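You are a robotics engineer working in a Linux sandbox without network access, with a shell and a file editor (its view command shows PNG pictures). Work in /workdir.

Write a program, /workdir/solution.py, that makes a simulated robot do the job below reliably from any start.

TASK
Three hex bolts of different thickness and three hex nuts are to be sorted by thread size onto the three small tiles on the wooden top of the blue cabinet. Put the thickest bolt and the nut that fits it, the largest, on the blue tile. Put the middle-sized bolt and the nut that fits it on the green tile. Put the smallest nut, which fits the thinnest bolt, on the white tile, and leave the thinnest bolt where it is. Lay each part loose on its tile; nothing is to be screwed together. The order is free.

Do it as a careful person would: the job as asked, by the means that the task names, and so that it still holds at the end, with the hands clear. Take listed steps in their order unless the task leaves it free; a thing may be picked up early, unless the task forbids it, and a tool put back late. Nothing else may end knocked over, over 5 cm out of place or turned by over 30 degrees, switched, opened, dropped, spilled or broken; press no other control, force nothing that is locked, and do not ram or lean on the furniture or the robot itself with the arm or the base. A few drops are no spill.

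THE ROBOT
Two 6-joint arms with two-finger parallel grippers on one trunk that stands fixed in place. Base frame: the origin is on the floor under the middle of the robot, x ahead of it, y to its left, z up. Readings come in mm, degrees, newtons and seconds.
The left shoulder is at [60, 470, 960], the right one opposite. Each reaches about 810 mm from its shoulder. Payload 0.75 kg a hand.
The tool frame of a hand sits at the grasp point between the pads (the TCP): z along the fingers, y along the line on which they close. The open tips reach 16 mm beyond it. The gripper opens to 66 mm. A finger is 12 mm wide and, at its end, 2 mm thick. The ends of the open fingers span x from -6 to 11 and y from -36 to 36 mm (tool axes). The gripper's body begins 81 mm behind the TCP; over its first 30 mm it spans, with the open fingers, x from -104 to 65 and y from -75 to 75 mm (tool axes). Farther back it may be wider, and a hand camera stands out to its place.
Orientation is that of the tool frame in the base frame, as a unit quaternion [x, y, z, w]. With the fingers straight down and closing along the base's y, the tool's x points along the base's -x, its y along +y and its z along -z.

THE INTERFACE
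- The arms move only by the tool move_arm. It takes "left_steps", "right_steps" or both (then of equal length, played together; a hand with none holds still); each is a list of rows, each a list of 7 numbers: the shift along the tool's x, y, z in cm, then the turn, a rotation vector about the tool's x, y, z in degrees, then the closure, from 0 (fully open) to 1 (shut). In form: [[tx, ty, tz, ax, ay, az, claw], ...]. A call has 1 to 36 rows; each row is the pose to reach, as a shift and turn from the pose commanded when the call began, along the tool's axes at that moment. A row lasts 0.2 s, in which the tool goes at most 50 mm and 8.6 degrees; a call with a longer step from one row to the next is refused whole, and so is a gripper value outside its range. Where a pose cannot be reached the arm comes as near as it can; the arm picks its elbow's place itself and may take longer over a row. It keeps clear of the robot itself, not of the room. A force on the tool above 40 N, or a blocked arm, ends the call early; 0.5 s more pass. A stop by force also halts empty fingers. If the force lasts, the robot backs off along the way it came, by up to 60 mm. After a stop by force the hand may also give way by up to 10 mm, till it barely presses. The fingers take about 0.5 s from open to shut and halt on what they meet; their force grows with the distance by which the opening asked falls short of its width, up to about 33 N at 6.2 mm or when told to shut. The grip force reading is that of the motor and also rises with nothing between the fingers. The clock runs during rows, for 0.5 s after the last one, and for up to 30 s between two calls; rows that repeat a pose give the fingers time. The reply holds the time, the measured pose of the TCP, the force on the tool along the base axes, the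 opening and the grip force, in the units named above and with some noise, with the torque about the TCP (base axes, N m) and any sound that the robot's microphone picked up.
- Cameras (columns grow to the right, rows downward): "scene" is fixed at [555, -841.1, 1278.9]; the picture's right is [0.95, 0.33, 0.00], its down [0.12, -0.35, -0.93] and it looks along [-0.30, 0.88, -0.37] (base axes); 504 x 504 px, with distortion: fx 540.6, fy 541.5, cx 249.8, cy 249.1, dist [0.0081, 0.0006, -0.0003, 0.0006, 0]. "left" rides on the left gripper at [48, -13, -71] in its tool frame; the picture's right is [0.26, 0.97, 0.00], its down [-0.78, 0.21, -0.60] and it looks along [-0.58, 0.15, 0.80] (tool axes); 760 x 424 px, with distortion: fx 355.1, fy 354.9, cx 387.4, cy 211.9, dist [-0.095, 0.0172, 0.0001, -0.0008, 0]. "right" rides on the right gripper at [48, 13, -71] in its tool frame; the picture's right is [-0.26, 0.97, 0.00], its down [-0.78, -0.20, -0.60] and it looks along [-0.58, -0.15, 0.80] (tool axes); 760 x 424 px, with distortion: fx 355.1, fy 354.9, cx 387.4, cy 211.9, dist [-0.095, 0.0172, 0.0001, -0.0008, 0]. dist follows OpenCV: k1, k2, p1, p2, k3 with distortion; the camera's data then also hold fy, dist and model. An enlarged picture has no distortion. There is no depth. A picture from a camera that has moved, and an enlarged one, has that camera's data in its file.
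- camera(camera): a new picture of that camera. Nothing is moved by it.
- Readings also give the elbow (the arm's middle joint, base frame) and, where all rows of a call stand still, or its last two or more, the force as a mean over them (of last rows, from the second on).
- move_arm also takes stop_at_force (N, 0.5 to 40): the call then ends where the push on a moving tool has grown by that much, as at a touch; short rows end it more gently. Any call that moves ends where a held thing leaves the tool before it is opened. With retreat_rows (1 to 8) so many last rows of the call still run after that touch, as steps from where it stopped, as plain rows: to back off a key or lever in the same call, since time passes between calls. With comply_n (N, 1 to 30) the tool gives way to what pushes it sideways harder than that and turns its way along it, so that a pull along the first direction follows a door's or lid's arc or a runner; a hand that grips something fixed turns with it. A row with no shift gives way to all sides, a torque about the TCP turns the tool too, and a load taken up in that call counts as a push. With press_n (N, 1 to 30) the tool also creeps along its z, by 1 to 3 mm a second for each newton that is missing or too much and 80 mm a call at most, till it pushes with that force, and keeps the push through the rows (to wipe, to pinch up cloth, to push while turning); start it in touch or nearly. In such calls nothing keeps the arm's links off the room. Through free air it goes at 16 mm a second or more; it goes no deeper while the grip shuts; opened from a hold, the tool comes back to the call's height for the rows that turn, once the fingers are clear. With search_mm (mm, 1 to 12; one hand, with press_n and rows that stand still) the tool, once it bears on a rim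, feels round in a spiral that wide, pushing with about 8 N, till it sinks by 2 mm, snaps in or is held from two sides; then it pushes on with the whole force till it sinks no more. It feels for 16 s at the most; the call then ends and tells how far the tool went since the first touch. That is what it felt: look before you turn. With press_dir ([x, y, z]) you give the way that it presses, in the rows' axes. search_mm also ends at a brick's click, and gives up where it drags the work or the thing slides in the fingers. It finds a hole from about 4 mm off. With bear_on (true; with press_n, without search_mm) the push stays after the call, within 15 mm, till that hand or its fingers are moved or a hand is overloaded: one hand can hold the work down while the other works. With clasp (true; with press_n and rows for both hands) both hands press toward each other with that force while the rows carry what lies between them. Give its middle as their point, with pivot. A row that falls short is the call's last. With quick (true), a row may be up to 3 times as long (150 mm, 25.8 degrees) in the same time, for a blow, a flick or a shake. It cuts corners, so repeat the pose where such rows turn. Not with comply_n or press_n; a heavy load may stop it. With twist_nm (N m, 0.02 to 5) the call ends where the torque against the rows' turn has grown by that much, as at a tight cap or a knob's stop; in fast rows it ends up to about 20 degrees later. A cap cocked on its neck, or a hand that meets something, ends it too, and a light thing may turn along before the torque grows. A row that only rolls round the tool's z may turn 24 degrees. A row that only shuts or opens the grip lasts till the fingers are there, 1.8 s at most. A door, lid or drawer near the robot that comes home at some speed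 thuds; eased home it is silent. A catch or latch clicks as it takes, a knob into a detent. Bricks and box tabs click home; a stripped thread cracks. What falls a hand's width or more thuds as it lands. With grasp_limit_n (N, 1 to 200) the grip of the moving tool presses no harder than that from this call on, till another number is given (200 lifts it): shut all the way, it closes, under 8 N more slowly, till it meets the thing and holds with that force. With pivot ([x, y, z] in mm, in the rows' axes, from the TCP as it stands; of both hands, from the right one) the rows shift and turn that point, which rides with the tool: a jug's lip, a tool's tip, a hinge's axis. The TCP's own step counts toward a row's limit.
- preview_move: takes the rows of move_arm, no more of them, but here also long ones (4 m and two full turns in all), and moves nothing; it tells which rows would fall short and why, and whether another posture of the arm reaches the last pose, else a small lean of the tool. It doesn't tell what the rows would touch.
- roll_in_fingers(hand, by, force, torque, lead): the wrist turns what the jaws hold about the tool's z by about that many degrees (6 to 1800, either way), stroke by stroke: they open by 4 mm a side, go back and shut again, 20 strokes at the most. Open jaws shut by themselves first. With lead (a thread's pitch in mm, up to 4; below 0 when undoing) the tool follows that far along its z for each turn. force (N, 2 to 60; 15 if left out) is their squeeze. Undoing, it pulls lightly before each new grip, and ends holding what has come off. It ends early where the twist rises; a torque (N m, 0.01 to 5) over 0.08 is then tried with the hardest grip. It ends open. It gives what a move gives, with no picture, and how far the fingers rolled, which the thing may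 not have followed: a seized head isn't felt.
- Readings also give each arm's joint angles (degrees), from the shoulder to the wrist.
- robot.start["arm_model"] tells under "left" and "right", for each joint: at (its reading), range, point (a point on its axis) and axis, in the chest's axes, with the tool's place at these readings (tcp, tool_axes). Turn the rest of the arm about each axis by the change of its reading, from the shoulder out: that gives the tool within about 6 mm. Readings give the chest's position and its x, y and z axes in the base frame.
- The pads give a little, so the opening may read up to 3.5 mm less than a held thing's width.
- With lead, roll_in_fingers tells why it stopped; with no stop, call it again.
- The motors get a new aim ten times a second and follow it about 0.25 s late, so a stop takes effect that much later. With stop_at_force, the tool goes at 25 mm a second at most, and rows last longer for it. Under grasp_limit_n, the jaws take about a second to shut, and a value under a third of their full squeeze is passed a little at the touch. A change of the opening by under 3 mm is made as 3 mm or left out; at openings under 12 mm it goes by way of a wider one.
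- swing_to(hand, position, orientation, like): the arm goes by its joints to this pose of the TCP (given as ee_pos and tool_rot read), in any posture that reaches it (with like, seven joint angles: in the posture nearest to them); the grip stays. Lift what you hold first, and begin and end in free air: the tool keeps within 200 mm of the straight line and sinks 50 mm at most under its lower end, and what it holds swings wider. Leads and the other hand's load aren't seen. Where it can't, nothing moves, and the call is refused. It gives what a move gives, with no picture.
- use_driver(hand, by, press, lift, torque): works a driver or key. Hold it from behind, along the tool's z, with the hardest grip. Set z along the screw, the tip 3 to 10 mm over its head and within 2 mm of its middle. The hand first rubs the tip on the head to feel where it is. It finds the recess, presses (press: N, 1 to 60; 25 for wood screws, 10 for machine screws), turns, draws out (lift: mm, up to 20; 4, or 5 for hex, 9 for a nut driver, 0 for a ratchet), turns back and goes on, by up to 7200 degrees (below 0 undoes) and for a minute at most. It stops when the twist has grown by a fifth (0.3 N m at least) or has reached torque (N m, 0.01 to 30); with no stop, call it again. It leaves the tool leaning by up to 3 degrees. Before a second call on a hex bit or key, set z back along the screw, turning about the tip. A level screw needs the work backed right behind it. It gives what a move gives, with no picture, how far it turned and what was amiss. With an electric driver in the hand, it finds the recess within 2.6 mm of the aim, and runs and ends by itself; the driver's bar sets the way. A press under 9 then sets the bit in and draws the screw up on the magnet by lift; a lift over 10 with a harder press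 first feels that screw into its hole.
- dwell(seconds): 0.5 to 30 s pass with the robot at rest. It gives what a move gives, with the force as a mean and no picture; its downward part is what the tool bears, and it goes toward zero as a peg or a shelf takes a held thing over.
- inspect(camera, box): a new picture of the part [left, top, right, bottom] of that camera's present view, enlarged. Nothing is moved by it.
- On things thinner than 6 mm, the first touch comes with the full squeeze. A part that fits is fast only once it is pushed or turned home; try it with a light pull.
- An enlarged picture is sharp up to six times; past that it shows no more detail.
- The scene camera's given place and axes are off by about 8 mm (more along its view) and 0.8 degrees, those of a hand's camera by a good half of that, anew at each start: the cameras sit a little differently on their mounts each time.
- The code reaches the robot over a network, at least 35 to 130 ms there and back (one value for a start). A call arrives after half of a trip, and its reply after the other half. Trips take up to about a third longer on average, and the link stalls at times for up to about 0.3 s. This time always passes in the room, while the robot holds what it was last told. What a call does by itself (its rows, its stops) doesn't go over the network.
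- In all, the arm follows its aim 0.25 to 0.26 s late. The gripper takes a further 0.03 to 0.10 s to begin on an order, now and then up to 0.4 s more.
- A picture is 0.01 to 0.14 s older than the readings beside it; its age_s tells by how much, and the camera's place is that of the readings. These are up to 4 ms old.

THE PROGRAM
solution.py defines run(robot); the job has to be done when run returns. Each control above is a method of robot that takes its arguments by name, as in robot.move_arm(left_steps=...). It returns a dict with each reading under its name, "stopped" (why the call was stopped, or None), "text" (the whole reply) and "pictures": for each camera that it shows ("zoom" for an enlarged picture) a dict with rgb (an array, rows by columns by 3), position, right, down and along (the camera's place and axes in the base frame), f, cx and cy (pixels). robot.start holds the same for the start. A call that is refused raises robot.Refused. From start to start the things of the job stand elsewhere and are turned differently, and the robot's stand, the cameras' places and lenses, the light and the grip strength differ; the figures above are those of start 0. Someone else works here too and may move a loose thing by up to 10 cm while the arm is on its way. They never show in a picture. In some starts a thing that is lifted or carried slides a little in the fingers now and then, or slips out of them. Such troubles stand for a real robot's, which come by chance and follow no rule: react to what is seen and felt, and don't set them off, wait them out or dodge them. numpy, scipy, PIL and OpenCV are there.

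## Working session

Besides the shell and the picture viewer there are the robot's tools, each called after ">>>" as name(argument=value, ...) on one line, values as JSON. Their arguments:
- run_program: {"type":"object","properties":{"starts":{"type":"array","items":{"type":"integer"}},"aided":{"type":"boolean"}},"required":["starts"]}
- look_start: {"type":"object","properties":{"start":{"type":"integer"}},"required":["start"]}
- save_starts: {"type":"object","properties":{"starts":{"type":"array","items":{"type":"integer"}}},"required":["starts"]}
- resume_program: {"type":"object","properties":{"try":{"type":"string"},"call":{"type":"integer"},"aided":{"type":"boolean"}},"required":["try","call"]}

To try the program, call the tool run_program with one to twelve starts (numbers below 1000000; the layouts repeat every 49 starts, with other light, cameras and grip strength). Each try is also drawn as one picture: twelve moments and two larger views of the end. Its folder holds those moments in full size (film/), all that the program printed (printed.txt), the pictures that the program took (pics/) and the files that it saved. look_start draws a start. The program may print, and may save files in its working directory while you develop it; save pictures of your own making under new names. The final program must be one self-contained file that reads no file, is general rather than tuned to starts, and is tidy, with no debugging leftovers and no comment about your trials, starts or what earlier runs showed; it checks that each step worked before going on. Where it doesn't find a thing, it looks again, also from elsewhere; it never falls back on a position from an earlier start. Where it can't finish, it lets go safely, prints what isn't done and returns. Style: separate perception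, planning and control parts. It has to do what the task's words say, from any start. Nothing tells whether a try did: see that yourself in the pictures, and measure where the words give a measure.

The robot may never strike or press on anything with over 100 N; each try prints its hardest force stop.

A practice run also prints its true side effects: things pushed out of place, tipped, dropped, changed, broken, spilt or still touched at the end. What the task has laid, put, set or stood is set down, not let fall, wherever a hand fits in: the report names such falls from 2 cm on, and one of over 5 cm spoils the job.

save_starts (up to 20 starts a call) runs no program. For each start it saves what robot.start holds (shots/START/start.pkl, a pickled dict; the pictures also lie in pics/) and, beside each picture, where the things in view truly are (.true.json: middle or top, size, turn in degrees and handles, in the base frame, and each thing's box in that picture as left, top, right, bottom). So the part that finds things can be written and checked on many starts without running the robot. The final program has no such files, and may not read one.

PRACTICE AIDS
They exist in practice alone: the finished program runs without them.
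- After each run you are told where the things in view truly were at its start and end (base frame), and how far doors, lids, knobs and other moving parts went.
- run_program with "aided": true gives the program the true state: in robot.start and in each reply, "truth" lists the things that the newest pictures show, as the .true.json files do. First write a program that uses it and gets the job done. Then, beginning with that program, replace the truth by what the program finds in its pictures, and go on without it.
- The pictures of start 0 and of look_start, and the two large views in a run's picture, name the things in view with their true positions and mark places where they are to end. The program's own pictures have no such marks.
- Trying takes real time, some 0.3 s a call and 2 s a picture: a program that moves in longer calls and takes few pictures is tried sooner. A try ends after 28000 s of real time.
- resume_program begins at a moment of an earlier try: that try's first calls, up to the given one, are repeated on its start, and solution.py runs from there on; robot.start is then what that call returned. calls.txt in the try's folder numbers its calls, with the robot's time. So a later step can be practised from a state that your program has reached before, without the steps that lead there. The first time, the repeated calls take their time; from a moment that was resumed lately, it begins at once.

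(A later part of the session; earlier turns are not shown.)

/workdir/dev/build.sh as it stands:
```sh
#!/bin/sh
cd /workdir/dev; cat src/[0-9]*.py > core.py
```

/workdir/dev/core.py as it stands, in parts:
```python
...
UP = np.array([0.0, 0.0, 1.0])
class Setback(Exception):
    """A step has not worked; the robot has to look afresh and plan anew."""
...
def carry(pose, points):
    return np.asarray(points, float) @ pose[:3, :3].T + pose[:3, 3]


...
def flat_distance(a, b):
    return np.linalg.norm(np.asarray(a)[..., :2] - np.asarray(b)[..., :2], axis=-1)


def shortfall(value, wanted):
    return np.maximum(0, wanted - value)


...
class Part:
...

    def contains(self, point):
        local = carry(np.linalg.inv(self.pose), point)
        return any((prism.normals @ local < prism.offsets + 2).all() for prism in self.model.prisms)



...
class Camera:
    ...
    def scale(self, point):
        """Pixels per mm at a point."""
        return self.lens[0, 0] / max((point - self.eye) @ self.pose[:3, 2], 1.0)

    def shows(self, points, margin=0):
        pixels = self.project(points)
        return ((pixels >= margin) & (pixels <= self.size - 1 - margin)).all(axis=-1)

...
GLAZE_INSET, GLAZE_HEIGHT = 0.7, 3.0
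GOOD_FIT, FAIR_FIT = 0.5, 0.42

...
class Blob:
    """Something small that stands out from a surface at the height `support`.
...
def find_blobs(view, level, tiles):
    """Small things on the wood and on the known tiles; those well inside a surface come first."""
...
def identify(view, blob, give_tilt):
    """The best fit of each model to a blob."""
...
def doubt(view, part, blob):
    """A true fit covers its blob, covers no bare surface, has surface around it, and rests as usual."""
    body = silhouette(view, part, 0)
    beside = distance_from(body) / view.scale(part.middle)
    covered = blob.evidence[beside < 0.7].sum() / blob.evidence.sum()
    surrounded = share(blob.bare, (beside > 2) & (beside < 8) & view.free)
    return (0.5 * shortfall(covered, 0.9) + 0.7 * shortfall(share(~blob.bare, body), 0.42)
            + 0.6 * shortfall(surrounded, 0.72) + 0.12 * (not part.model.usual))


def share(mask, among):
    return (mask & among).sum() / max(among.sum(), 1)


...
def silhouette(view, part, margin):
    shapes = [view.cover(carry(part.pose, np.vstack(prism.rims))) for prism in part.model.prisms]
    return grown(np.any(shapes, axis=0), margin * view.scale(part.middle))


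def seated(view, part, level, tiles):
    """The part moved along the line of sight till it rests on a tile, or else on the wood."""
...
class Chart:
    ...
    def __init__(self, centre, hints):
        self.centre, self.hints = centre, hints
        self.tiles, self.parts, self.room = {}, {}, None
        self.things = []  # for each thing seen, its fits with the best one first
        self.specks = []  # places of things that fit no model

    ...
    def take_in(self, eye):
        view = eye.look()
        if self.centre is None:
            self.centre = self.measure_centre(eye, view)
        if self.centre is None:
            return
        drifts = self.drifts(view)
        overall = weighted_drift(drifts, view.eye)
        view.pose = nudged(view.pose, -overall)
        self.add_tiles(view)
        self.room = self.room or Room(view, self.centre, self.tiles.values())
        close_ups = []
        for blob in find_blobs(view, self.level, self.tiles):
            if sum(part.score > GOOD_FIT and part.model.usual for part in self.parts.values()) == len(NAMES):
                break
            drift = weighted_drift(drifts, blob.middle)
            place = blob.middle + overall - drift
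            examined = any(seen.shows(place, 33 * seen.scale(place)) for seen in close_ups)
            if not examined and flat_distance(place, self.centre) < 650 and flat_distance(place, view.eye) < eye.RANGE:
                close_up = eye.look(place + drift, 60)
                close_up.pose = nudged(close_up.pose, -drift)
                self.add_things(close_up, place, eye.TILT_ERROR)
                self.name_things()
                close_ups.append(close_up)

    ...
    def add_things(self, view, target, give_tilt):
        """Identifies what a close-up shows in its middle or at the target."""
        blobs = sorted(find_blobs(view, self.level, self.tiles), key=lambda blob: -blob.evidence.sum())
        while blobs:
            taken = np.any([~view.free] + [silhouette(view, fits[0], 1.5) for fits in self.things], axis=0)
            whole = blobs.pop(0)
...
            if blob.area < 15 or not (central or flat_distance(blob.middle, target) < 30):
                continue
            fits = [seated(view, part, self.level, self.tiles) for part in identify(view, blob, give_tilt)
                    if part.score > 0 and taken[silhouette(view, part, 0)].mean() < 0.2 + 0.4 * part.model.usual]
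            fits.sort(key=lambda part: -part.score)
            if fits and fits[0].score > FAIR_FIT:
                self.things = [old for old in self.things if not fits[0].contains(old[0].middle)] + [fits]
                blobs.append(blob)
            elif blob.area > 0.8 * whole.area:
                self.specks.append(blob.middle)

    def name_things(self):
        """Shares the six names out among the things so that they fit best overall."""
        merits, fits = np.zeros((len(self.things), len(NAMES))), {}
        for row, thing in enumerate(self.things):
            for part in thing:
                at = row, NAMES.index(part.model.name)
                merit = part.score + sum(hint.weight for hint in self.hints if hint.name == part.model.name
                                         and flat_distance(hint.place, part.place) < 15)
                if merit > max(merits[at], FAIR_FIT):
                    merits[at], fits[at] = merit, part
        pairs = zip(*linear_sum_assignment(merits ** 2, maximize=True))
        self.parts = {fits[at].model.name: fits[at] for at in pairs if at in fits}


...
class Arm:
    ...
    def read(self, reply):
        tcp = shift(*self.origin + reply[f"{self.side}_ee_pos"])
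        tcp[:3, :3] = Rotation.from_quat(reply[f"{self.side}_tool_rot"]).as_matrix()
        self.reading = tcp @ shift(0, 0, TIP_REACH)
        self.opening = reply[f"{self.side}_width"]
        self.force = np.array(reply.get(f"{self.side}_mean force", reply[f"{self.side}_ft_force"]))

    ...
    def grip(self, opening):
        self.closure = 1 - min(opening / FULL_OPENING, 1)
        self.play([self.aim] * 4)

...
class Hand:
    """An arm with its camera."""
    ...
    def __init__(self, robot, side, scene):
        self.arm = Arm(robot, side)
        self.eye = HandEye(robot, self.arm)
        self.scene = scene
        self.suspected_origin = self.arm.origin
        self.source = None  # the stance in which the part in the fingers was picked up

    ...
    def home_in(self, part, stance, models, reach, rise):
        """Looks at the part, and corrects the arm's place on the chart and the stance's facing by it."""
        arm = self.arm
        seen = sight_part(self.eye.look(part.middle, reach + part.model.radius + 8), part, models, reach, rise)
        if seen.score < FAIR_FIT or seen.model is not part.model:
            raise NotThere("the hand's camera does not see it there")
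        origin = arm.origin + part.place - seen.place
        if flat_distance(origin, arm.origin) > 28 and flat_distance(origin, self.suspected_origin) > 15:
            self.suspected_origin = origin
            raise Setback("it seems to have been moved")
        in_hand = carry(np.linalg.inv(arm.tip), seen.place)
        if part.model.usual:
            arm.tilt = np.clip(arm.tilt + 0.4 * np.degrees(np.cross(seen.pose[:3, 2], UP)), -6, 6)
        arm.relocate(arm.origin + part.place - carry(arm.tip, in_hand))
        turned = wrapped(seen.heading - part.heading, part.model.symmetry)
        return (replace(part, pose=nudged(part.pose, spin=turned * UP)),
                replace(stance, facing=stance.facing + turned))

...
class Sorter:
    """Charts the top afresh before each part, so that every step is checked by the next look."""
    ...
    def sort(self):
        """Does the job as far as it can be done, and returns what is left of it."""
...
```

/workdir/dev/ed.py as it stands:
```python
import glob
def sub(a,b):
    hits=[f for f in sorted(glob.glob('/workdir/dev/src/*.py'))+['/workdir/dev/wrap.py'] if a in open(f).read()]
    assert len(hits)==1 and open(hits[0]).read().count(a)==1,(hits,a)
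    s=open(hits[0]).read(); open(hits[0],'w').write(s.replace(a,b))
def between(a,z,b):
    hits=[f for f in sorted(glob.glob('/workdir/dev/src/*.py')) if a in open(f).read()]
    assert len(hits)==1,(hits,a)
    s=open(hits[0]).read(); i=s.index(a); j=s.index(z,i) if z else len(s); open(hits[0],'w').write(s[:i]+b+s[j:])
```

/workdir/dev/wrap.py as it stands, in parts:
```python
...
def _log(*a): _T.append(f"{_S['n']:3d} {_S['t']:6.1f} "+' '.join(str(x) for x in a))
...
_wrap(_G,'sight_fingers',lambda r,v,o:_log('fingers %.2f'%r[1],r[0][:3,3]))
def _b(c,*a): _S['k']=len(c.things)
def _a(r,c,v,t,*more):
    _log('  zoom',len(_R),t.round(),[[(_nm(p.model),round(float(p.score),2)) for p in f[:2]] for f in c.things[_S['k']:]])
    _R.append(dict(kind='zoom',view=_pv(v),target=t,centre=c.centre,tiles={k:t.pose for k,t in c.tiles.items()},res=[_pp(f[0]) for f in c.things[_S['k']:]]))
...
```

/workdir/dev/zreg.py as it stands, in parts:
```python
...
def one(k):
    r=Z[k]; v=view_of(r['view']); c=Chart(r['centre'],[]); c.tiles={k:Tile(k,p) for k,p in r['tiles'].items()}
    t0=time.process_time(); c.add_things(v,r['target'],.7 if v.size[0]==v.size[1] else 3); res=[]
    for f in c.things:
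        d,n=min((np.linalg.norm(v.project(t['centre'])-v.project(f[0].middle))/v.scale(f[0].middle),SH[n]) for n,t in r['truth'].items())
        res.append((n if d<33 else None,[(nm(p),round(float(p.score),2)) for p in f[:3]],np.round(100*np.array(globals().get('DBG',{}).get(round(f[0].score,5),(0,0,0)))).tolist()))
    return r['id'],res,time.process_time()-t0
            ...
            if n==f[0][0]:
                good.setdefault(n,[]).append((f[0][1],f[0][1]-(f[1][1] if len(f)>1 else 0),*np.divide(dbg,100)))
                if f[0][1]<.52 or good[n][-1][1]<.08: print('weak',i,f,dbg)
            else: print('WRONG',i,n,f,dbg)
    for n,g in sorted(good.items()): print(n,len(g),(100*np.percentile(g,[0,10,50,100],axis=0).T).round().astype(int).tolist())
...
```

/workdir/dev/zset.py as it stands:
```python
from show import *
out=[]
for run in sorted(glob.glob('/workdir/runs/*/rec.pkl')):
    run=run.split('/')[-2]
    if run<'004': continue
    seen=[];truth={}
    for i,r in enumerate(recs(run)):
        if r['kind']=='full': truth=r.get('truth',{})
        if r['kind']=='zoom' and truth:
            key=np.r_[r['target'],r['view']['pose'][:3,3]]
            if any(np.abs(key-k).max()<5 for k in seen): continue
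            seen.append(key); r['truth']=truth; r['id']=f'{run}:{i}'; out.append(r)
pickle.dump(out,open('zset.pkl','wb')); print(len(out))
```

View /workdir/dev/v/m.png

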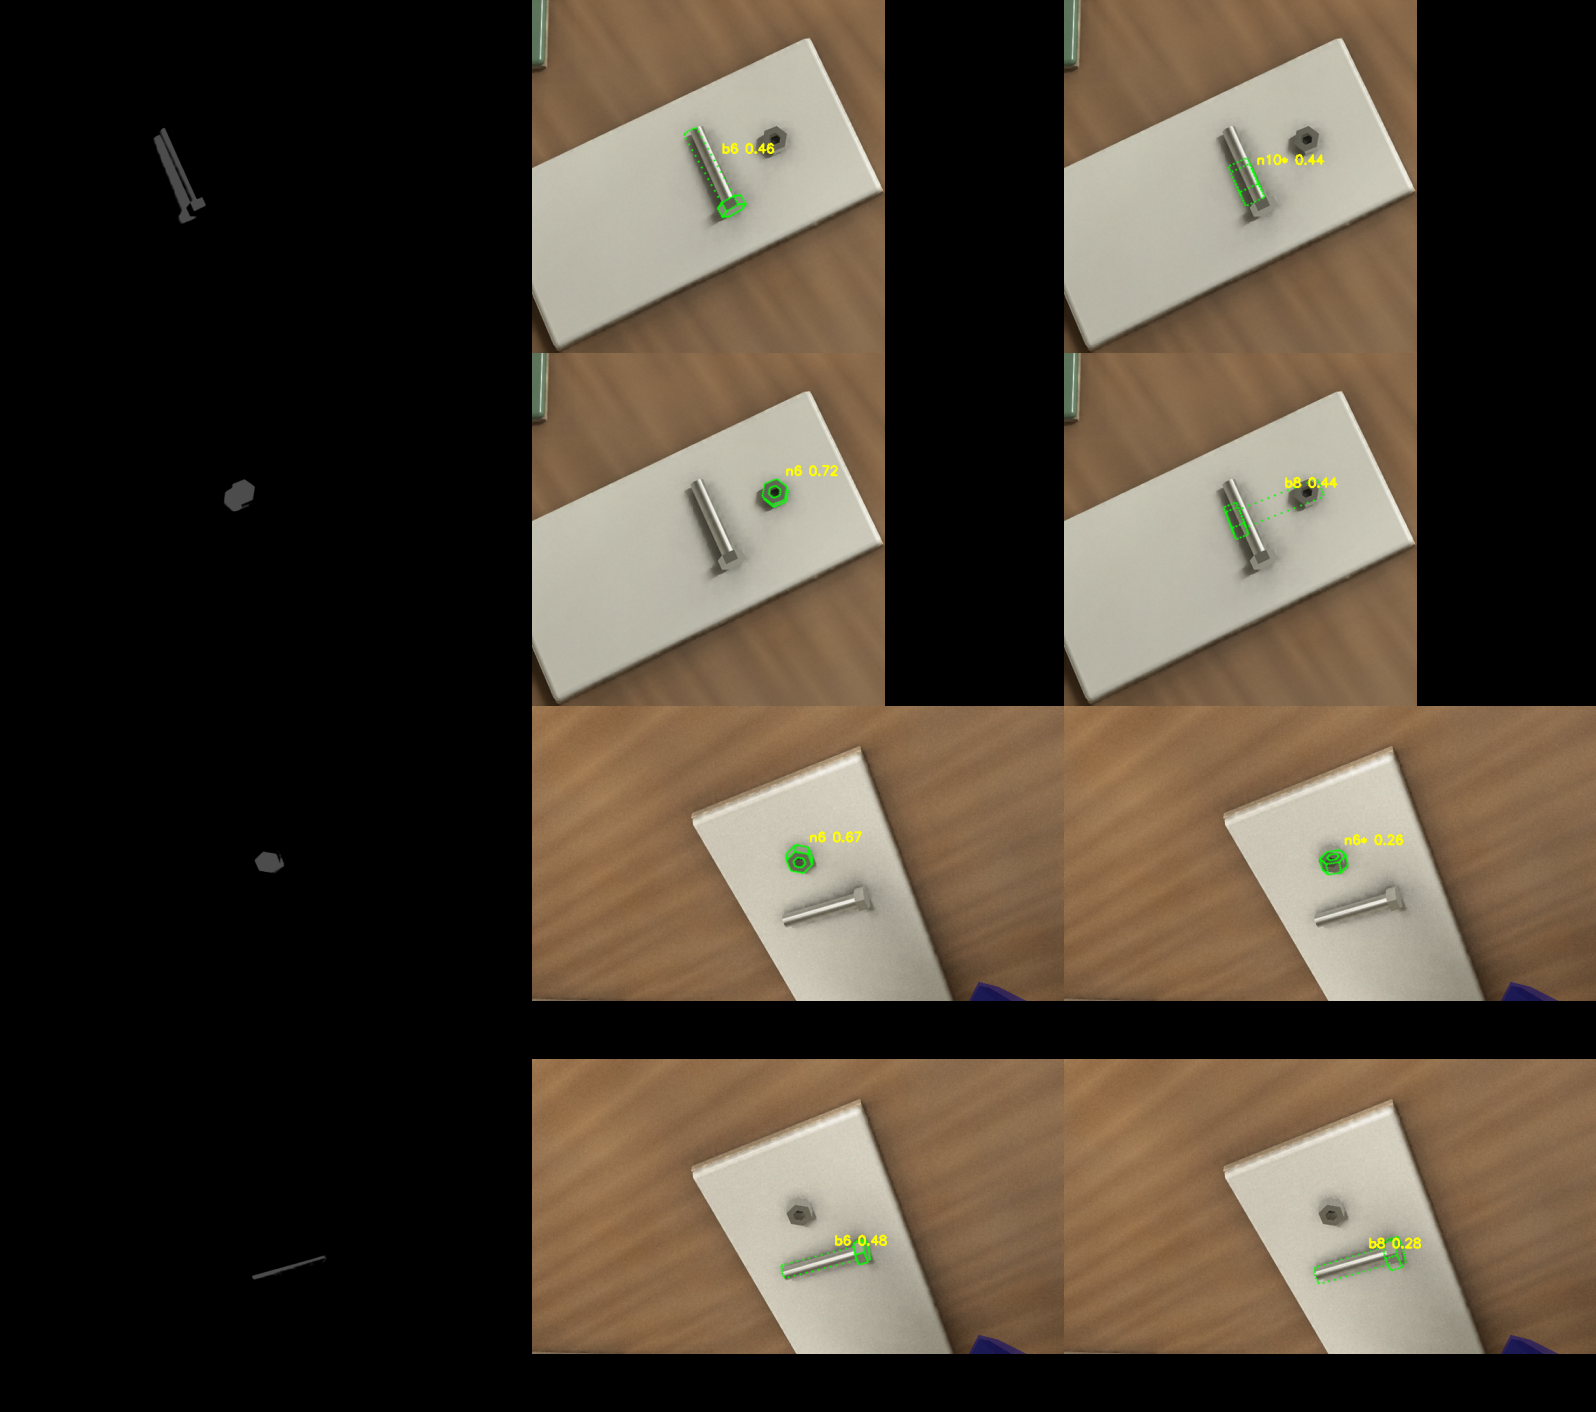

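```bash
cd /workdir/dev; cat > /tmp/e.py <<'E'
from ed import *
between('''    def contains(self, point):''',None,'''    def pierces(self, other):
        """Whether this part's axis runs through the other part."""
        axis = np.vstack([np.linspace(*prism.ends, 9) for prism in self.model.prisms])
        local = carry(np.linalg.inv(other.pose) @ self.pose, axis)
        return any((local @ prism.normals.T < prism.offsets + 1.5).all(axis=1).any()
                   for prism in other.model.prisms)


''')
between('''        blobs = sorted(find_blobs(view, self.level, self.tiles), key''','''    def name_things''','''        for whole in find_blobs(view, self.level, self.tiles):
            known = [fits[0] for fits in self.things if fits[0].score > GOOD_FIT]
            for _ in range(3):  # parts that lie close together make one blob
                taken = np.any([~view.free] + [silhouette(view, part, 1.5) for part in known], axis=0)
                blob = Blob(view, whole.evidence * ~taken, whole.support, whole.bare)
                central = view.shows(blob.middle, 27 * view.scale(blob.middle))
                if blob.area < 15 or not (central or flat_distance(blob.middle, target) < 30):
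                    break
                fits = [seated(view, part, self.level, self.tiles) for part in identify(view, blob, give_tilt)
                        if share(taken, silhouette(view, part, 0)) < 0.2 + 0.3 * part.model.usual]
                fits.sort(key=lambda part: -part.score)
                if not fits or fits[0].score < FAINT_FIT:
                    self.specks += [blob.middle] * int(blob.area > 0.8 * whole.area)
                    break
                self.add_thing(fits)
                known.append(fits[0])

    def add_thing(self, fits):
        """Of sightings that would take up the same space, the best one counts."""
        self.sightings.append(fits)
        self.things = []
        for new in sorted(self.sightings, key=lambda sighting: -sighting[0].score):
            if not any(new[0].pierces(old[0]) or old[0].pierces(new[0]) for old in self.things):
                self.things.append(new)
        self.name_things()

''')
sub('''                self.name_things()
                close_ups''','''                close_ups''')
sub('''        self.things = []  # for each thing seen, its fits with the best one first
''','''        self.sightings, self.things = [], []  # each is a list of fits, with the best one first
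''')
sub('''GOOD_FIT, FAIR_FIT = 0.5, 0.42''','''GOOD_FIT, FAIR_FIT, FAINT_FIT = 0.53, 0.42, 0.35''')
between('''    covered = blob.evidence[beside < 0.7]''','''def share''','''    covered = blob.evidence[beside < 0.7].sum() / blob.evidence.sum()
    unlike_shadow = blob.evidence[blob.evidence > 0.5].sum() / blob.evidence.sum()
    surrounded = share(blob.bare, (beside > 2) & (beside < 8) & view.free)
    return (0.55 * shortfall(covered / (0.62 + 0.3 * unlike_shadow), 1)
            + 0.7 * shortfall(share(~blob.bare, body), 0.42)
            + 0.6 * shortfall(surrounded, 0.72) + 0.12 * (not part.model.usual))


''')
sub('''if seen.score < FAIR_FIT or''','''if seen.score < FAINT_FIT or''')
sub('''            arm.tilt = np.clip(arm.tilt + 0.4 * np.degrees(np.cross(seen.pose[:3, 2], UP)), -6, 6)
''','''            arm.tilt = np.clip(arm.tilt + self.tilt_gain * np.degrees(np.cross(seen.pose[:3, 2], UP)), -10, 10)
            self.tilt_gain = max(0.75 * self.tilt_gain, 0.4)
''')
sub('''        self.suspected_origin = self.arm.origin
''','''        self.suspected_origin, self.tilt_gain = self.arm.origin, 0.8
''')
sub("_S['k']=len(c.things)","_S['k']=len(c.sightings)")
s=open('wrap.py').read().replace("c.things[_S['k']:]","c.sightings[_S['k']:]"); open('wrap.py','w').write(s)
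s=open('zreg.py').read().replace("for f in c.things:","for f in [f for f in c.things if f[0].score>.40]:").replace(",*np.divide(dbg,100)","").replace("i,f,dbg)","i,f)").replace("i,n,f,dbg)","i,n,f)"); open('zreg.py','w').write(s)
E
PYTHONPATH=. python3 /tmp/e.py; ./build.sh; python3 zset.py; (python3 zreg.py z3.pkl > z3.txt 2>&1 &); sleep 570; cat z3.txt
```

```text
409
weak 005_start4:75 [('b8', 0.44), ('b6', 0.37), ('b10', 0.23)]
weak 006_start8:2 [('b8', 0.67), ('b6', 0.61), ('b10', 0.38)]
WRONG 006_start8:3 None [('n6', 0.89), ('n8', 0.45), ('b6*', 0.39)]
WRONG 007_start1:8 n6 [('b8', 0.42), ('b6', 0.4), ('b10', 0.19)]
WRONG 007_start1:9 None [('b8', 0.41), ('b6', 0.32), ('n10', 0.32)]
WRONG 007_start7:9 None [('b8', 0.46), ('b10', 0.41), ('b6', 0.41)]
WRONG 008_start10:9 None [('n10*', 0.43), ('n8*', 0.41), ('n6', 0.34)]
WRONG 008_start11:4 n6 [('b8', 0.72), ('b6', 0.45), ('b10', 0.41)]
WRONG 008_start11:5 b8 [('n8', 0.81), ('b10', 0.34), ('n6', 0.33)]
WRONG 008_start11:5 n6 [('b8', 0.65), ('b6', 0.42), ('b10', 0.34)]
weak 008_start11:46 [('n10', 0.45), ('b6', 0.16), ('b10*', 0.13)]
weak 008_start11:105 [('b6', 0.5), ('b8', 0.28), ('b10', 0.12)]
weak 008_start11:112 [('b6', 0.48), ('b8', 0.28), ('n6', 0.01)]
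weak 008_start11:127 [('b10', 0.47), ('b8', 0.47), ('b6', 0.24)]
WRONG 008_start11:131 None [('b8', 0.41), ('b6', 0.37), ('b10', 0.35)]
WRONG 008_start11:135 n6 [('b6', 0.77), ('b8', 0.37), ('b10', 0.36)]
WRONG 008_start11:139 n6 [('b6', 0.74), ('b8', 0.46), ('n6', 0.25)]
WRONG 008_start11:150 n8 [('b8', 0.67), ('b6', 0.54), ('n6', 0.17)]
WRONG 008_start11:156 None [('n10', 0.45), ('n8', 0.37), ('n6', 0.35)]
weak 008_start11:175 [('b6', 0.49), ('b8', 0.28), ('b10', 0.13)]
WRONG 008_start11:215 None [('b10', 0.51)]
b10 40 [[47, 61, 76, 95], [0, 23, 34, 61]]
b6 26 [[48, 53, 70, 87], [9, 12, 26, 64]]
b8 40 [[44, 60, 70, 89], [6, 15, 26, 54]]
n10 44 [[45, 69, 78, 100], [29, 34, 42, 56]]
n6 38 [[58, 60, 81, 98], [22, 26, 38, 65]]
n8 35 [[56, 70, 83, 98], [28, 34, 42, 61]]
cpu 974.2543335779992
```

```bash
cd /workdir/dev; cat > inject.py <<'E'


# ---------------------------------------------------------------- dev fault injection
_I={'n':0,'slip':None}
_att=Sorter.attempt
def _attempt(s,chart,name,colour):
    _I['n']+=1; n=_I['n']; p=chart.parts[name]; _I['slip']=None
    if n==1: p.pose[:3,3]+=[25,55,0]; _log('INJECT part 60')
    if n==2: p.pose[:3,3]+=[-12,-18,0]; _log('INJECT part 22')
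    if n==3: chart.tiles[colour].pose[:3,3]+=[-50,60,0]; _log('INJECT tile 80')
    if n==4: _I['slip']=.5; _log('INJECT slip')
    if n==5: _I['slip']=.85; _log('INJECT slip')
    if n==6: _I['slip']=.72; _log('INJECT slip')
    if n==7: chart.tiles[colour].pose[:3,3]+=[22,-22,0]; _log('INJECT tile 31')
    return _att(s,chart,name,colour)
Sorter.attempt=_attempt
_carry=Hand.carry_to
def _carry_to(h,stance,height):
    f,_I['slip']=_I['slip'],None
    if not f: return _carry(h,stance,height)
    _carry(h,replace(stance,place=h.source.place+f*(stance.place-h.source.place)),height)
    h.arm.grip(30); h.arm.grip(0); raise Setback('injected slip')
Hand.carry_to=_carry_to
E
./build.sh; cat core.py wrap.py inject.py > ../solution.py; cd ..; python3 -B -c "import solution"
```

```text
(no output)
```

>>> run_program(starts=[12,15,17], aided=true)

```text
start 12: the program ran to its end; ended at 1457 s after 660 calls; force stops 0; side effects: none; picture: runs/009_start12/film.png
truly, at the start (base frame, mm): size ten hex bolt middle [345.0, 167.0, 896.0], turned 169.0 degrees; wall tile middle [556.0, 194.0, 892.0], turned 13.0 degrees; size ten hex nut middle [437.0, 84.0, 892.0], turned -82.0 degrees; size eight hex bolt middle [386.0, -56.0, 894.0], turned 147.0 degrees; wall tile middle [480.0, -202.0, 892.0], turned 165.0 degrees; size eight hex nut middle [366.0, -190.0, 891.0], turned -88.0 degrees; size six hex nut middle [340.0, -12.0, 891.0], turned 35.0 degrees; wall tile middle [565.0, 26.0, 892.0], turned -135.0 degrees; tiling case right catch middle [405.0, 362.0, 986.0], turned to 0.0 degrees (shut 0.0, open 100.0); size six hex bolt middle [555.0, 15.0, 901.0], turned 135.0 degrees; spray bottle middle [716.0, 201.0, 1023.0], turned -90.0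 degrees; top blue drawer middle [498.0, -77.0, 741.0], slid to 0.0 (shut 0.0, open 425.0); tiling case lid middle [544.0, 505.0, 1007.0], turned to -0.0 degrees (shut 0.0, open 100.0); tiling case middle [522.0, 498.0, 933.0], turned -86.0 degrees
truly, at the end (base frame, mm): size ten hex bolt middle [511.0, 187.0, 902.0], turned -132.0 degrees; wall tile middle [556.0, 194.0, 892.0], turned 13.0 degrees; size ten hex nut middle [528.0, 188.0, 900.0], turned -63.0 degrees; size eight hex bolt middle [479.0, -199.0, 902.0], turned -2.0 degrees; wall tile middle [480.0, -202.0, 892.0], turned 165.0 degrees; size eight hex nut middle [384.0, -185.0, 894.0], turned -161.0 degrees; size six hex nut middle [542.0, 43.0, 899.0], turned 50.0 degrees; wall tile middle [565.0, 26.0, 892.0], turned -135.0 degrees; tiling case left catch middle [387.0, 617.0, 986.0], turned to 0.0 degrees (shut 0.0, open 100.0); tiling case right catch middle [405.0, 362.0, 986.0], turned to 0.0 degrees (shut 0.0, open 100.0); tiling case lid middle [544.0, 505.0, 1007.0], turned to -0.0 degrees (shut 0.0, open 100.0); tiling case middle [522.0, 498.0, 933.0], turned -86.0 degrees
truly, parts that move: tiling case right catch turns from 0 (shut) to 100 (open) degrees: 0 at the start, 0 to 0 on the way, 0 at the end; top blue drawer slides from 0 (shut) to 425 (open) mm: 0 at the start, 0 to 0 on the way, 0 at the end; tiling case lid turns from 0 (shut) to 100 (open) degrees: -0 at the start, -0 to -0 on the way, -0 at the end; middle blue drawer slides from 0 (shut) to 425 (open) mm: 0 at the start, 0 to 0 on the way, 0 at the end; spray bottle trigger turns from 0 (shut) to 20 (open) degrees: -0 at the start, -0 to -0 on the way, -0 at the end; tiling case left catch turns from 0 (shut)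 to 100 (open) degrees: 0 at the start, 0 to 0 on the way, 0 at the end
M10 bolt: the hand's camera does not see it there; looking again.
M8 bolt: the green tile is not where it was; looking again.
M8 nut: injected slip; looking again.
M6 nut: injected slip; looking again.
M10 bolt: injected slip; looking again.
M8 nut: the hand's camera does not see it there; looking again.
Not done: the M8 nut is not seen on the green tile.

start 15: the program ran to its end; ended at 999 s after 433 calls; force stops 0; side effects: none; picture: runs/009_start15/film.png
truly, at the start (base frame, mm): size ten hex bolt middle [307.0, 96.0, 896.0], turned -154.0 degrees; wall tile middle [494.0, 126.0, 892.0], turned 94.0 degrees; size ten hex nut middle [330.0, -17.0, 892.0], turned 19.0 degrees; size eight hex bolt middle [406.0, -101.0, 894.0], turned -54.0 degrees; wall tile middle [579.0, -206.0, 892.0], turned 63.0 degrees; size eight hex nut middle [406.0, -260.0, 891.0], turned 28.0 degrees; size six hex nut middle [339.0, -52.0, 891.0], turned 144.0 degrees; wall tile middle [521.0, -45.0, 892.0], turned -18.0 degrees; size six hex bolt middle [535.0, -49.0, 901.0], turned -108.0 degrees; tiling case right catch middle [439.0, 348.0, 986.0], turned to 0.0 degrees (shut 0.0, open 100.0); top blue drawer middle [498.0, -27.0, 741.0], slid to 0.0 (shut 0.0, open 425.0)
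truly, at the end (base frame, mm): size ten hex bolt middle [497.0, 93.0, 902.0], turned 131.0 degrees; wall tile middle [496.0, 126.0, 892.0], turned 94.0 degrees; size ten hex nut middle [490.0, 156.0, 900.0], turned 39.0 degrees; size eight hex bolt middle [566.0, -221.0, 902.0], turned 42.0 degrees; wall tile middle [577.0, -204.0, 892.0], turned 62.0 degrees; size eight hex nut middle [591.0, -159.0, 902.0], turned -154.0 degrees; size six hex nut middle [450.0, -38.0, 899.0], turned 76.0 degrees; wall tile middle [521.0, -45.0, 892.0], turned -18.0 degrees; tiling case right catch middle [439.0, 348.0, 986.0], turned to 0.0 degrees (shut 0.0, open 100.0); tiling case lid middle [578.0, 491.0, 1007.0], turned to -0.0 degrees (shut 0.0, open 100.0); tiling case middle [556.0, 484.0, 933.0], turned -86.0 degrees
truly, parts that move: tiling case right catch turns from 0 (shut) to 100 (open) degrees: 0 at the start, 0 to 0 on the way, 0 at the end; top blue drawer slides from 0 (shut) to 425 (open) mm: 0 at the start, 0 to 0 on the way, 0 at the end; tiling case lid turns from 0 (shut) to 100 (open) degrees: -0 at the start, -0 to -0 on the way, -0 at the end; middle blue drawer slides from 0 (shut) to 425 (open) mm: 0 at the start, 0 to 0 on the way, 0 at the end
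M10 bolt: it seems to have been moved; looking again.
M10 nut: it seems to have been moved; looking again.
M8 bolt: it seems to have been moved; looking again.
M8 nut: injected slip; looking again.
M6 nut: injected slip; looking again.
M10 bolt: injected slip; looking again.

start 17: the program ran to its end; ended at 626 s after 323 calls; force stops 0; side effects: none; picture: runs/009_start17/film.png
truly, at the start (base frame, mm): size ten hex bolt middle [274.0, 107.0, 896.0], turned -36.0 degrees; wall tile middle [476.0, 81.0, 892.0], turned -35.0 degrees; size ten hex nut middle [263.0, 28.0, 892.0], turned -39.0 degrees; size eight hex bolt middle [394.0, -154.0, 894.0], turned -91.0 degrees; wall tile middle [500.0, -246.0, 892.0], turned 10.0 degrees; size eight hex nut middle [283.0, -231.0, 891.0], turned -116.0 degrees; size six hex nut middle [274.0, -31.0, 891.0], turned -121.0 degrees; wall tile middle [411.0, -74.0, 892.0], turned -7.0 degrees; tiling case right catch middle [389.0, 295.0, 986.0], turned to 0.0 degrees (shut 0.0, open 100.0); size six hex bolt middle [426.0, -75.0, 901.0], turned -97.0 degrees; top blue drawer middle [448.0, -27.0, 741.0], slid to 0.0 (shut 0.0, open 425.0); spray bottle middle [700.0, 132.0, 1023.0], turned -90.0 degrees; tiling case lid middle [528.0, 438.0, 1007.0], turned to -0.0 degrees (shut 0.0, open 100.0)
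truly, at the end (base frame, mm): size ten hex bolt middle [496.0, 70.0, 902.0], turned -49.0 degrees; wall tile middle [476.0, 81.0, 892.0], turned -35.0 degrees; size ten hex nut middle [440.0, 108.0, 900.0], turned -16.0 degrees; size eight hex bolt middle [507.0, -243.0, 902.0], turned -77.0 degrees; wall tile middle [500.0, -246.0, 892.0], turned 10.0 degrees; size eight hex nut middle [455.0, -244.0, 899.0], turned 121.0 degrees; size six hex nut middle [353.0, -65.0, 899.0], turned -141.0 degrees; wall tile middle [411.0, -74.0, 892.0], turned -7.0 degrees; tiling case left catch middle [371.0, 550.0, 986.0], turned to 0.0 degrees (shut 0.0, open 100.0); tiling case lid middle [528.0, 438.0, 1007.0], turned to -0.0 degrees (shut 0.0, open 100.0); tiling case right catch middle [389.0, 295.0, 986.0], turned to 0.0 degrees (shut 0.0, open 100.0); tiling case middle [506.0, 431.0, 933.0], turned -86.0 degrees
truly, parts that move: tiling case right catch turns from 0 (shut) to 100 (open) degrees: 0 at the start, 0 to 0 on the way, 0 at the end; top blue drawer slides from 0 (shut) to 425 (open) mm: 0 at the start, 0 to 0 on the way, 0 at the end; tiling case lid turns from 0 (shut) to 100 (open) degrees: -0 at the start, -0 to -0 on the way, -0 at the end; tiling case left catch turns from 0 (shut) to 100 (open) degrees: 0 at the start, 0 to 0 on the way, 0 at the end; middle blue drawer slides from 0 (shut) to 425 (open) mm: 0 at the start, 0 to 0 on the way, 0 at the end
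M10 bolt: it seems to have been moved; looking again.
M10 nut: it seems to have been moved; looking again.
M8 bolt: the green tile is not where it was; looking again.
M8 nut: injected slip; looking again.
M6 nut: injected slip; looking again.
M10 bolt: injected slip; looking again.
```

```bash
cd /workdir; grep "CHART\|PLAN\|PRINT\|INJECT\|sight.*n8\|TRUTH size eight hex nut" runs/009_start12/trace.txt | cut -c1-200; grep "zoom.*n8" runs/009_start12/trace.txt | grep -E "\[ ?3[6-9][0-9]\.0 -(1[6-9]|20)" | cut -c1-150; grep "CHART\|PRINT\|INJECT" runs/009_start15/trace.txt | cut -c1-200;  grep "sight" runs/009_start15/trace.txt | head -5
```

```text
 17   12.1 CHART b6:0.67[562  18 890] b8:0.81[393 -52 882] b10:0.82[353 169 882] n6:0.72[349 -10 882] n8:0.91[ 375 -187  882] n10:0.77[446  86 882] missing []
 17   12.1 INJECT part 60
 17   12.1 PLAN b10 left | pick [378.0 224.0 882.0] facing -11 lean 20 roll 0 open 30 cost 1.1 | drop [554.0 192.0 890.0] facing 1 lean 20 roll 0 open 24 cost 0.3 blue total 1.8
 19   38.0 PRINT M10 bolt: the hand's camera does not see it there; looking again.
 31   44.8 CHART b6:0.73[562  18 890] b8:0.75[393 -53 882] b10:0.81[353 169 882] n6:0.72[349 -10 882] n8:0.91[ 375 -187  882] n10:0.77[446  86 882] missing []
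 31   44.8 INJECT part 22
 31   44.8 PLAN n10 left | pick [434.0  68.0 882.0] facing -53 lean 10 roll 0 open 36 cost 0.3 | drop [533.0 187.0 890.0] facing -31 lean 10 roll 0 open 30 cost 0.3 blue total 0.7
 72  123.3 CHART b6:0.74[562  18 890] b8:0.80[393 -52 882] b10:0.80[353 169 882] n6:0.73[349 -10 882] n8:0.91[ 375 -187  882] n10:0.82[536 189 890] missing []
 72  123.3 INJECT tile 80
 72  123.3 PLAN b8 right | pick [393.0 -52.0 882.0] facing -32 lean 0 roll 10 open 28 cost 2.8 | drop [ 428.0 -136.0  890.0] facing -2 lean 0 roll 0 open 22 cost 0.3 green total 3.1
 88  181.4 PRINT M8 bolt: the green tile is not where it was; looking again.
109  202.9 CHART b6:0.73[562  18 890] b8:0.76[394 -51 882] b10:0.81[353 169 882] n6:0.72[349 -10 882] n8:0.91[ 375 -187  882] n10:0.82[536 189 890] missing []
109  202.9 INJECT slip
109  202.9 PLAN n8 right | pick [ 375.0 -187.0  882.0] facing 61 lean 0 roll 0 open 33 cost 0.0 | drop [ 457.0 -190.0  890.0] facing 34 lean 0 roll 0 open 27 cost 0.0 green total 0.0
111  231.8 sight 46 n8 -> n8 0.92 d [-6.5  8.8  2.7] yaw 2 tilt [ 0.8 -1.0]
113  234.1 sight 47 n8 -> n8 0.83 d [ 1.8 -1.7 -0.5] yaw -0 tilt [ 0.5 -1.1]
115  236.3 sight 48 n8 -> n8 0.82 d [ 1.3 -0.6 -0.4] yaw -1 tilt [-1.6 -0.3]
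121  242.5 sight 49 n8 -> n8 0.89 d [-0.1 -0.5  0.5] yaw 1 tilt [ 1.3 -0.4]
123  246.2    TRUTH size eight hex nut [366.0, -190.0, 891.0] -> [366.0, -191.0, 928.0] -88.0
124  248.4    TRUTH size eight hex nut [366.0, -191.0, 928.0] -> [406.0, -193.0, 925.0] -116.0
125  250.4    TRUTH size eight hex nut [406.0, -193.0, 925.0] -> [384.0, -185.0, 894.0] -161.0
126  251.9 PRINT M8 nut: injected slip; looking again.
202  444.2 CHART b6:0.67[562  18 890] b8:0.76[394 -51 882] b10:0.80[353 169 882] n6:0.80[356 -13 882] n8*:0.47[ 400 -185  882] n10:0.82[536 189 890] missing []
202  444.2 INJECT slip
202  444.2 PLAN n6 left | pick [356.0 -13.0 882.0] facing -54 lean 20 roll 0 open 30 cost 5.0 | drop [590.0  57.0 890.0] facing -39 lean 40 roll 0 open 24 cost 0.7 white total 9.1
230  483.8 PRINT M6 nut: injected slip; looking again.
276  612.7 CHART b6:0.72[561  18 890] b8:0.75[394 -51 882] b10:0.80[353 169 882] n6:0.73[551  45 890] n8:0.55[ 402 -191  882] n10:0.82[536 189 890] missing []
276  612.7 INJECT slip
276  612.7 PLAN b10 left | pick [353.0 169.0 882.0] facing -11 lean 20 roll 0 open 30 cost 1.2 | drop [575.0 206.0 890.0] facing 17 lean 20 roll 0 open 24 cost 5.8 blue total 7.5
293  639.9 PRINT M10 bolt: injected slip; looking again.
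363  797.0 CHART b6:0.67[561  18 890] b8:0.75[394 -51 882] b10:0.58[518 188 890] n6:0.73[551  45 890] n8*:0.45[ 401 -185  882] n10:0.57[537 189 890] missing []
363  797.0 INJECT tile 31
363  797.0 PLAN b8 right | pick [394.0 -51.0 882.0] facing 146 lean 0 roll 0 open 28 cost 1.6 | drop [ 511.0 -221.0  890.0] facing -1 lean 0 roll 0 open 22 cost 0.1 green total 1.7
454  984.7 CHART b6:0.67[561  18 890] b8:0.77[ 489 -197  890] b10:0.59[518 188 890] n6:0.73[551  45 890] n8*:0.45[ 399 -183  882] n10:0.57[537 189 890] missing []
454  984.7 PLAN n8* right | pick [ 399.0 -183.0  882.0] facing 24 lean 0 roll 0 open 17 cost 3.6 | drop [ 438.0 -176.0  890.0] facing 67 lean 0 roll 0 open 21 cost 1.5 green total 5.1
456  989.5 sight 262 n8* -> n8* 0.91 d [ 4.0  4.4 -7.8] yaw -3 tilt [2.9 0.2]
458  991.8 sight 263 n8* -> n6* 0.56 d [  2.3  -2.4 -11.9] yaw -5 tilt [3.5 4.9]
458  991.8 PRINT M8 nut: the hand's camera does not see it there; looking again.
562 1227.2 CHART b6:0.67[561  18 890] b8:0.78[ 489 -197  890] b10:0.58[518 188 890] n6:0.74[551  45 890] n10:0.57[537 189 890] missing [('nut', 8)]
660 1456.8 CHART b6:0.67[561  18 890] b8:0.77[ 489 -197  890] b10:0.59[518 188 890] n6:0.73[551  45 890] n10:0.57[537 189 890] missing [('nut', 8)]
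660 1456.8 PRINT Not done: the M8 nut is not seen on the green tile.
 17   12.1   zoom 7 [ 374.0 -188.0  886.0] [[('n8', 0.91), ('b8*', 0.36)], [('b6', 0.36), ('b8', 0.34)]]
 31   44.8   zoom 17 [ 374.0 -189.0  886.0] [[('n8', 0.91), ('b8*', 0.36)]]
 72  123.3   zoom 32 [ 374.0 -189.0  886.0] [[('n8', 0.91), ('b8*', 0.37)], [('b6', 0.38), ('b8', 0.35)]]
109  202.9   zoom 45 [ 374.0 -189.0  886.0] [[('n8', 0.91), ('b8*', 0.37)], [('b8', 0.37), ('b6', 0.33)]]
140  260.3   zoom 59 [ 393.0 -184.0  886.0] [[('n8*', 0.38), ('n8', 0.3)]]
243  492.7   zoom 122 [ 393.0 -184.0  886.0] [[('n8*', 0.38), ('n8', 0.32)]]
304  648.6   zoom 160 [ 393.0 -184.0  886.0] [[('n8*', 0.37), ('n8', 0.32)]]
400  845.3   zoom 220 [ 393.0 -184.0  886.0] [[('n8*', 0.38), ('n8', 0.31)]]
469  998.6   zoom 271 [ 393.0 -184.0  886.0] [[('n8*', 0.37), ('n8', 0.29)]]
530 1151.4   zoom 321 [ 393.0 -183.0  886.0] [[('n8*', 0.47), ('b10', 0.45)], [('b10', 0.47), ('b8', 0.27)]]
539 1170.9   zoom 328 [ 394.0 -183.0  886.0] [[('b10', 0.43), ('n8', 0.41)]]
570 1227.2   zoom 354 [ 393.0 -184.0  886.0] [[('n8*', 0.37), ('n8', 0.31)]]
628 1375.5   zoom 401 [ 393.0 -183.0  886.0] [[('n8*', 0.47), ('b10', 0.44)], [('b10', 0.41), ('b8', 0.33)]]
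637 1394.8   zoom 408 [ 394.0 -183.0  886.0] [[('n8', 0.37), ('b10', 0.36)], [('b8', 0.38), ('b6', 0.37)]]
 20   12.5 CHART b6:0.64[539 -72 906] b8:0.77[ 412 -122  898] b10:0.78[316  77 898] n6:0.83[345 -70 898] n8:0.80[ 408 -279  898] n10:0.87[337 -35 898] missing []
 20   12.5 INJECT part 60
 22   49.8 PRINT M10 bolt: it seems to have been moved; looking again.
 38   57.6 CHART b6:0.64[539 -72 906] b8:0.78[ 412 -122  898] b10:0.78[316  77 898] n6:0.83[345 -70 898] n8:0.80[ 408 -279  898] n10:0.88[337 -35 898] missing []
 38   57.6 INJECT part 22
 40  101.3 PRINT M10 nut: it seems to have been moved; looking again.
 55  109.6 CHART b6:0.64[539 -72 906] b8:0.78[ 412 -122  898] b10:0.78[316  77 898] n6:0.83[345 -70 898] n8:0.80[ 408 -279  898] n10:0.88[337 -35 898] missing []
 55  109.6 INJECT tile 80
 57  152.4 PRINT M8 bolt: it seems to have been moved; looking again.
 71  162.9 CHART b6:0.64[539 -72 906] b8:0.78[ 412 -122  898] b10:0.77[316  77 898] n6:0.83[345 -70 898] n8:0.80[ 408 -279  898] n10:0.87[337 -35 898] missing []
 71  162.9 INJECT slip
 89  226.0 PRINT M8 nut: injected slip; looking again.
117  234.2 CHART b6:0.64[539 -72 906] b8:0.77[ 412 -122  898] b10:0.78[316  77 898] n6:0.82[345 -70 898] n8*:0.46[ 486 -269  898] n10:0.88[337 -35 898] missing []
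117  234.2 INJECT slip
136  336.9 PRINT M6 nut: injected slip; looking again.
165  345.7 CHART b6:0.64[539 -72 906] b8:0.77[ 412 -122  898] b10:0.78[316  77 898] n6:0.79[455 -57 906] n8*:0.47[ 486 -269  898] n10:0.88[337 -35 898] missing []
165  345.7 INJECT slip
182  449.9 PRINT M10 bolt: injected slip; looking again.
211  459.1 CHART b6:0.64[539 -72 906] b8:0.78[ 412 -122  898] b10:0.85[453 118 898] n6:0.79[455 -57 906] n8*:0.47[ 486 -269  898] n10:0.88[337 -35 898] missing []
211  459.1 INJECT tile 31
267  578.2 CHART b6:0.64[539 -72 906] b8:0.78[ 412 -122  898] b10:0.83[453 118 898] n6:0.79[455 -57 906] n8*:0.47[ 486 -269  898] n10:1.00[497 134 906] missing []
328  702.0 CHART b6:0.64[539 -72 906] b8:0.74[ 568 -241  906] b10:0.83[453 118 898] n6:0.79[455 -57 906] n8*:0.45[ 486 -269  898] n10:1.00[497 134 906] missing []
386  824.6 CHART b6:0.64[539 -72 906] b8:0.75[ 569 -241  906] b10:0.83[453 118 898] n6:0.79[455 -57 906] n8:0.37[ 593 -182  906] n10:1.00[497 134 906] missing []
433  930.5 CHART b6:0.64[539 -72 906] b8:0.75[ 569 -241  906] b10:0.73[502  71 906] n6:0.80[455 -57 906] n8:0.38[ 593 -182  906] n10:1.00[498 134 906] missing []
 22   49.8 sight 11 b10 -> b10 0.48 d [-28.3 -27.8 -16.7] yaw 1 tilt [-1.8 -2.0]
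 40  101.3 sight 25 n10 -> n10 0.58 d [ 10.3  40.8 -12.6] yaw 1 tilt [-0.8 -1.8]
 57  152.4 sight 38 b8 -> b8 0.68 d [ -8.5  27.9 -10.4] yaw -4 tilt [ 1.2 -2.4]
 73  204.3 sight 50 n8 -> n8 0.87 d [-0.3 22.5 -6.9] yaw -1 tilt [ 1.0 -1.4]
 75  206.9 sight 51 n8 -> n8 0.85 d [-1.4  0.9 -1.2] yaw -1 tilt [-1.5 -0.1]
```

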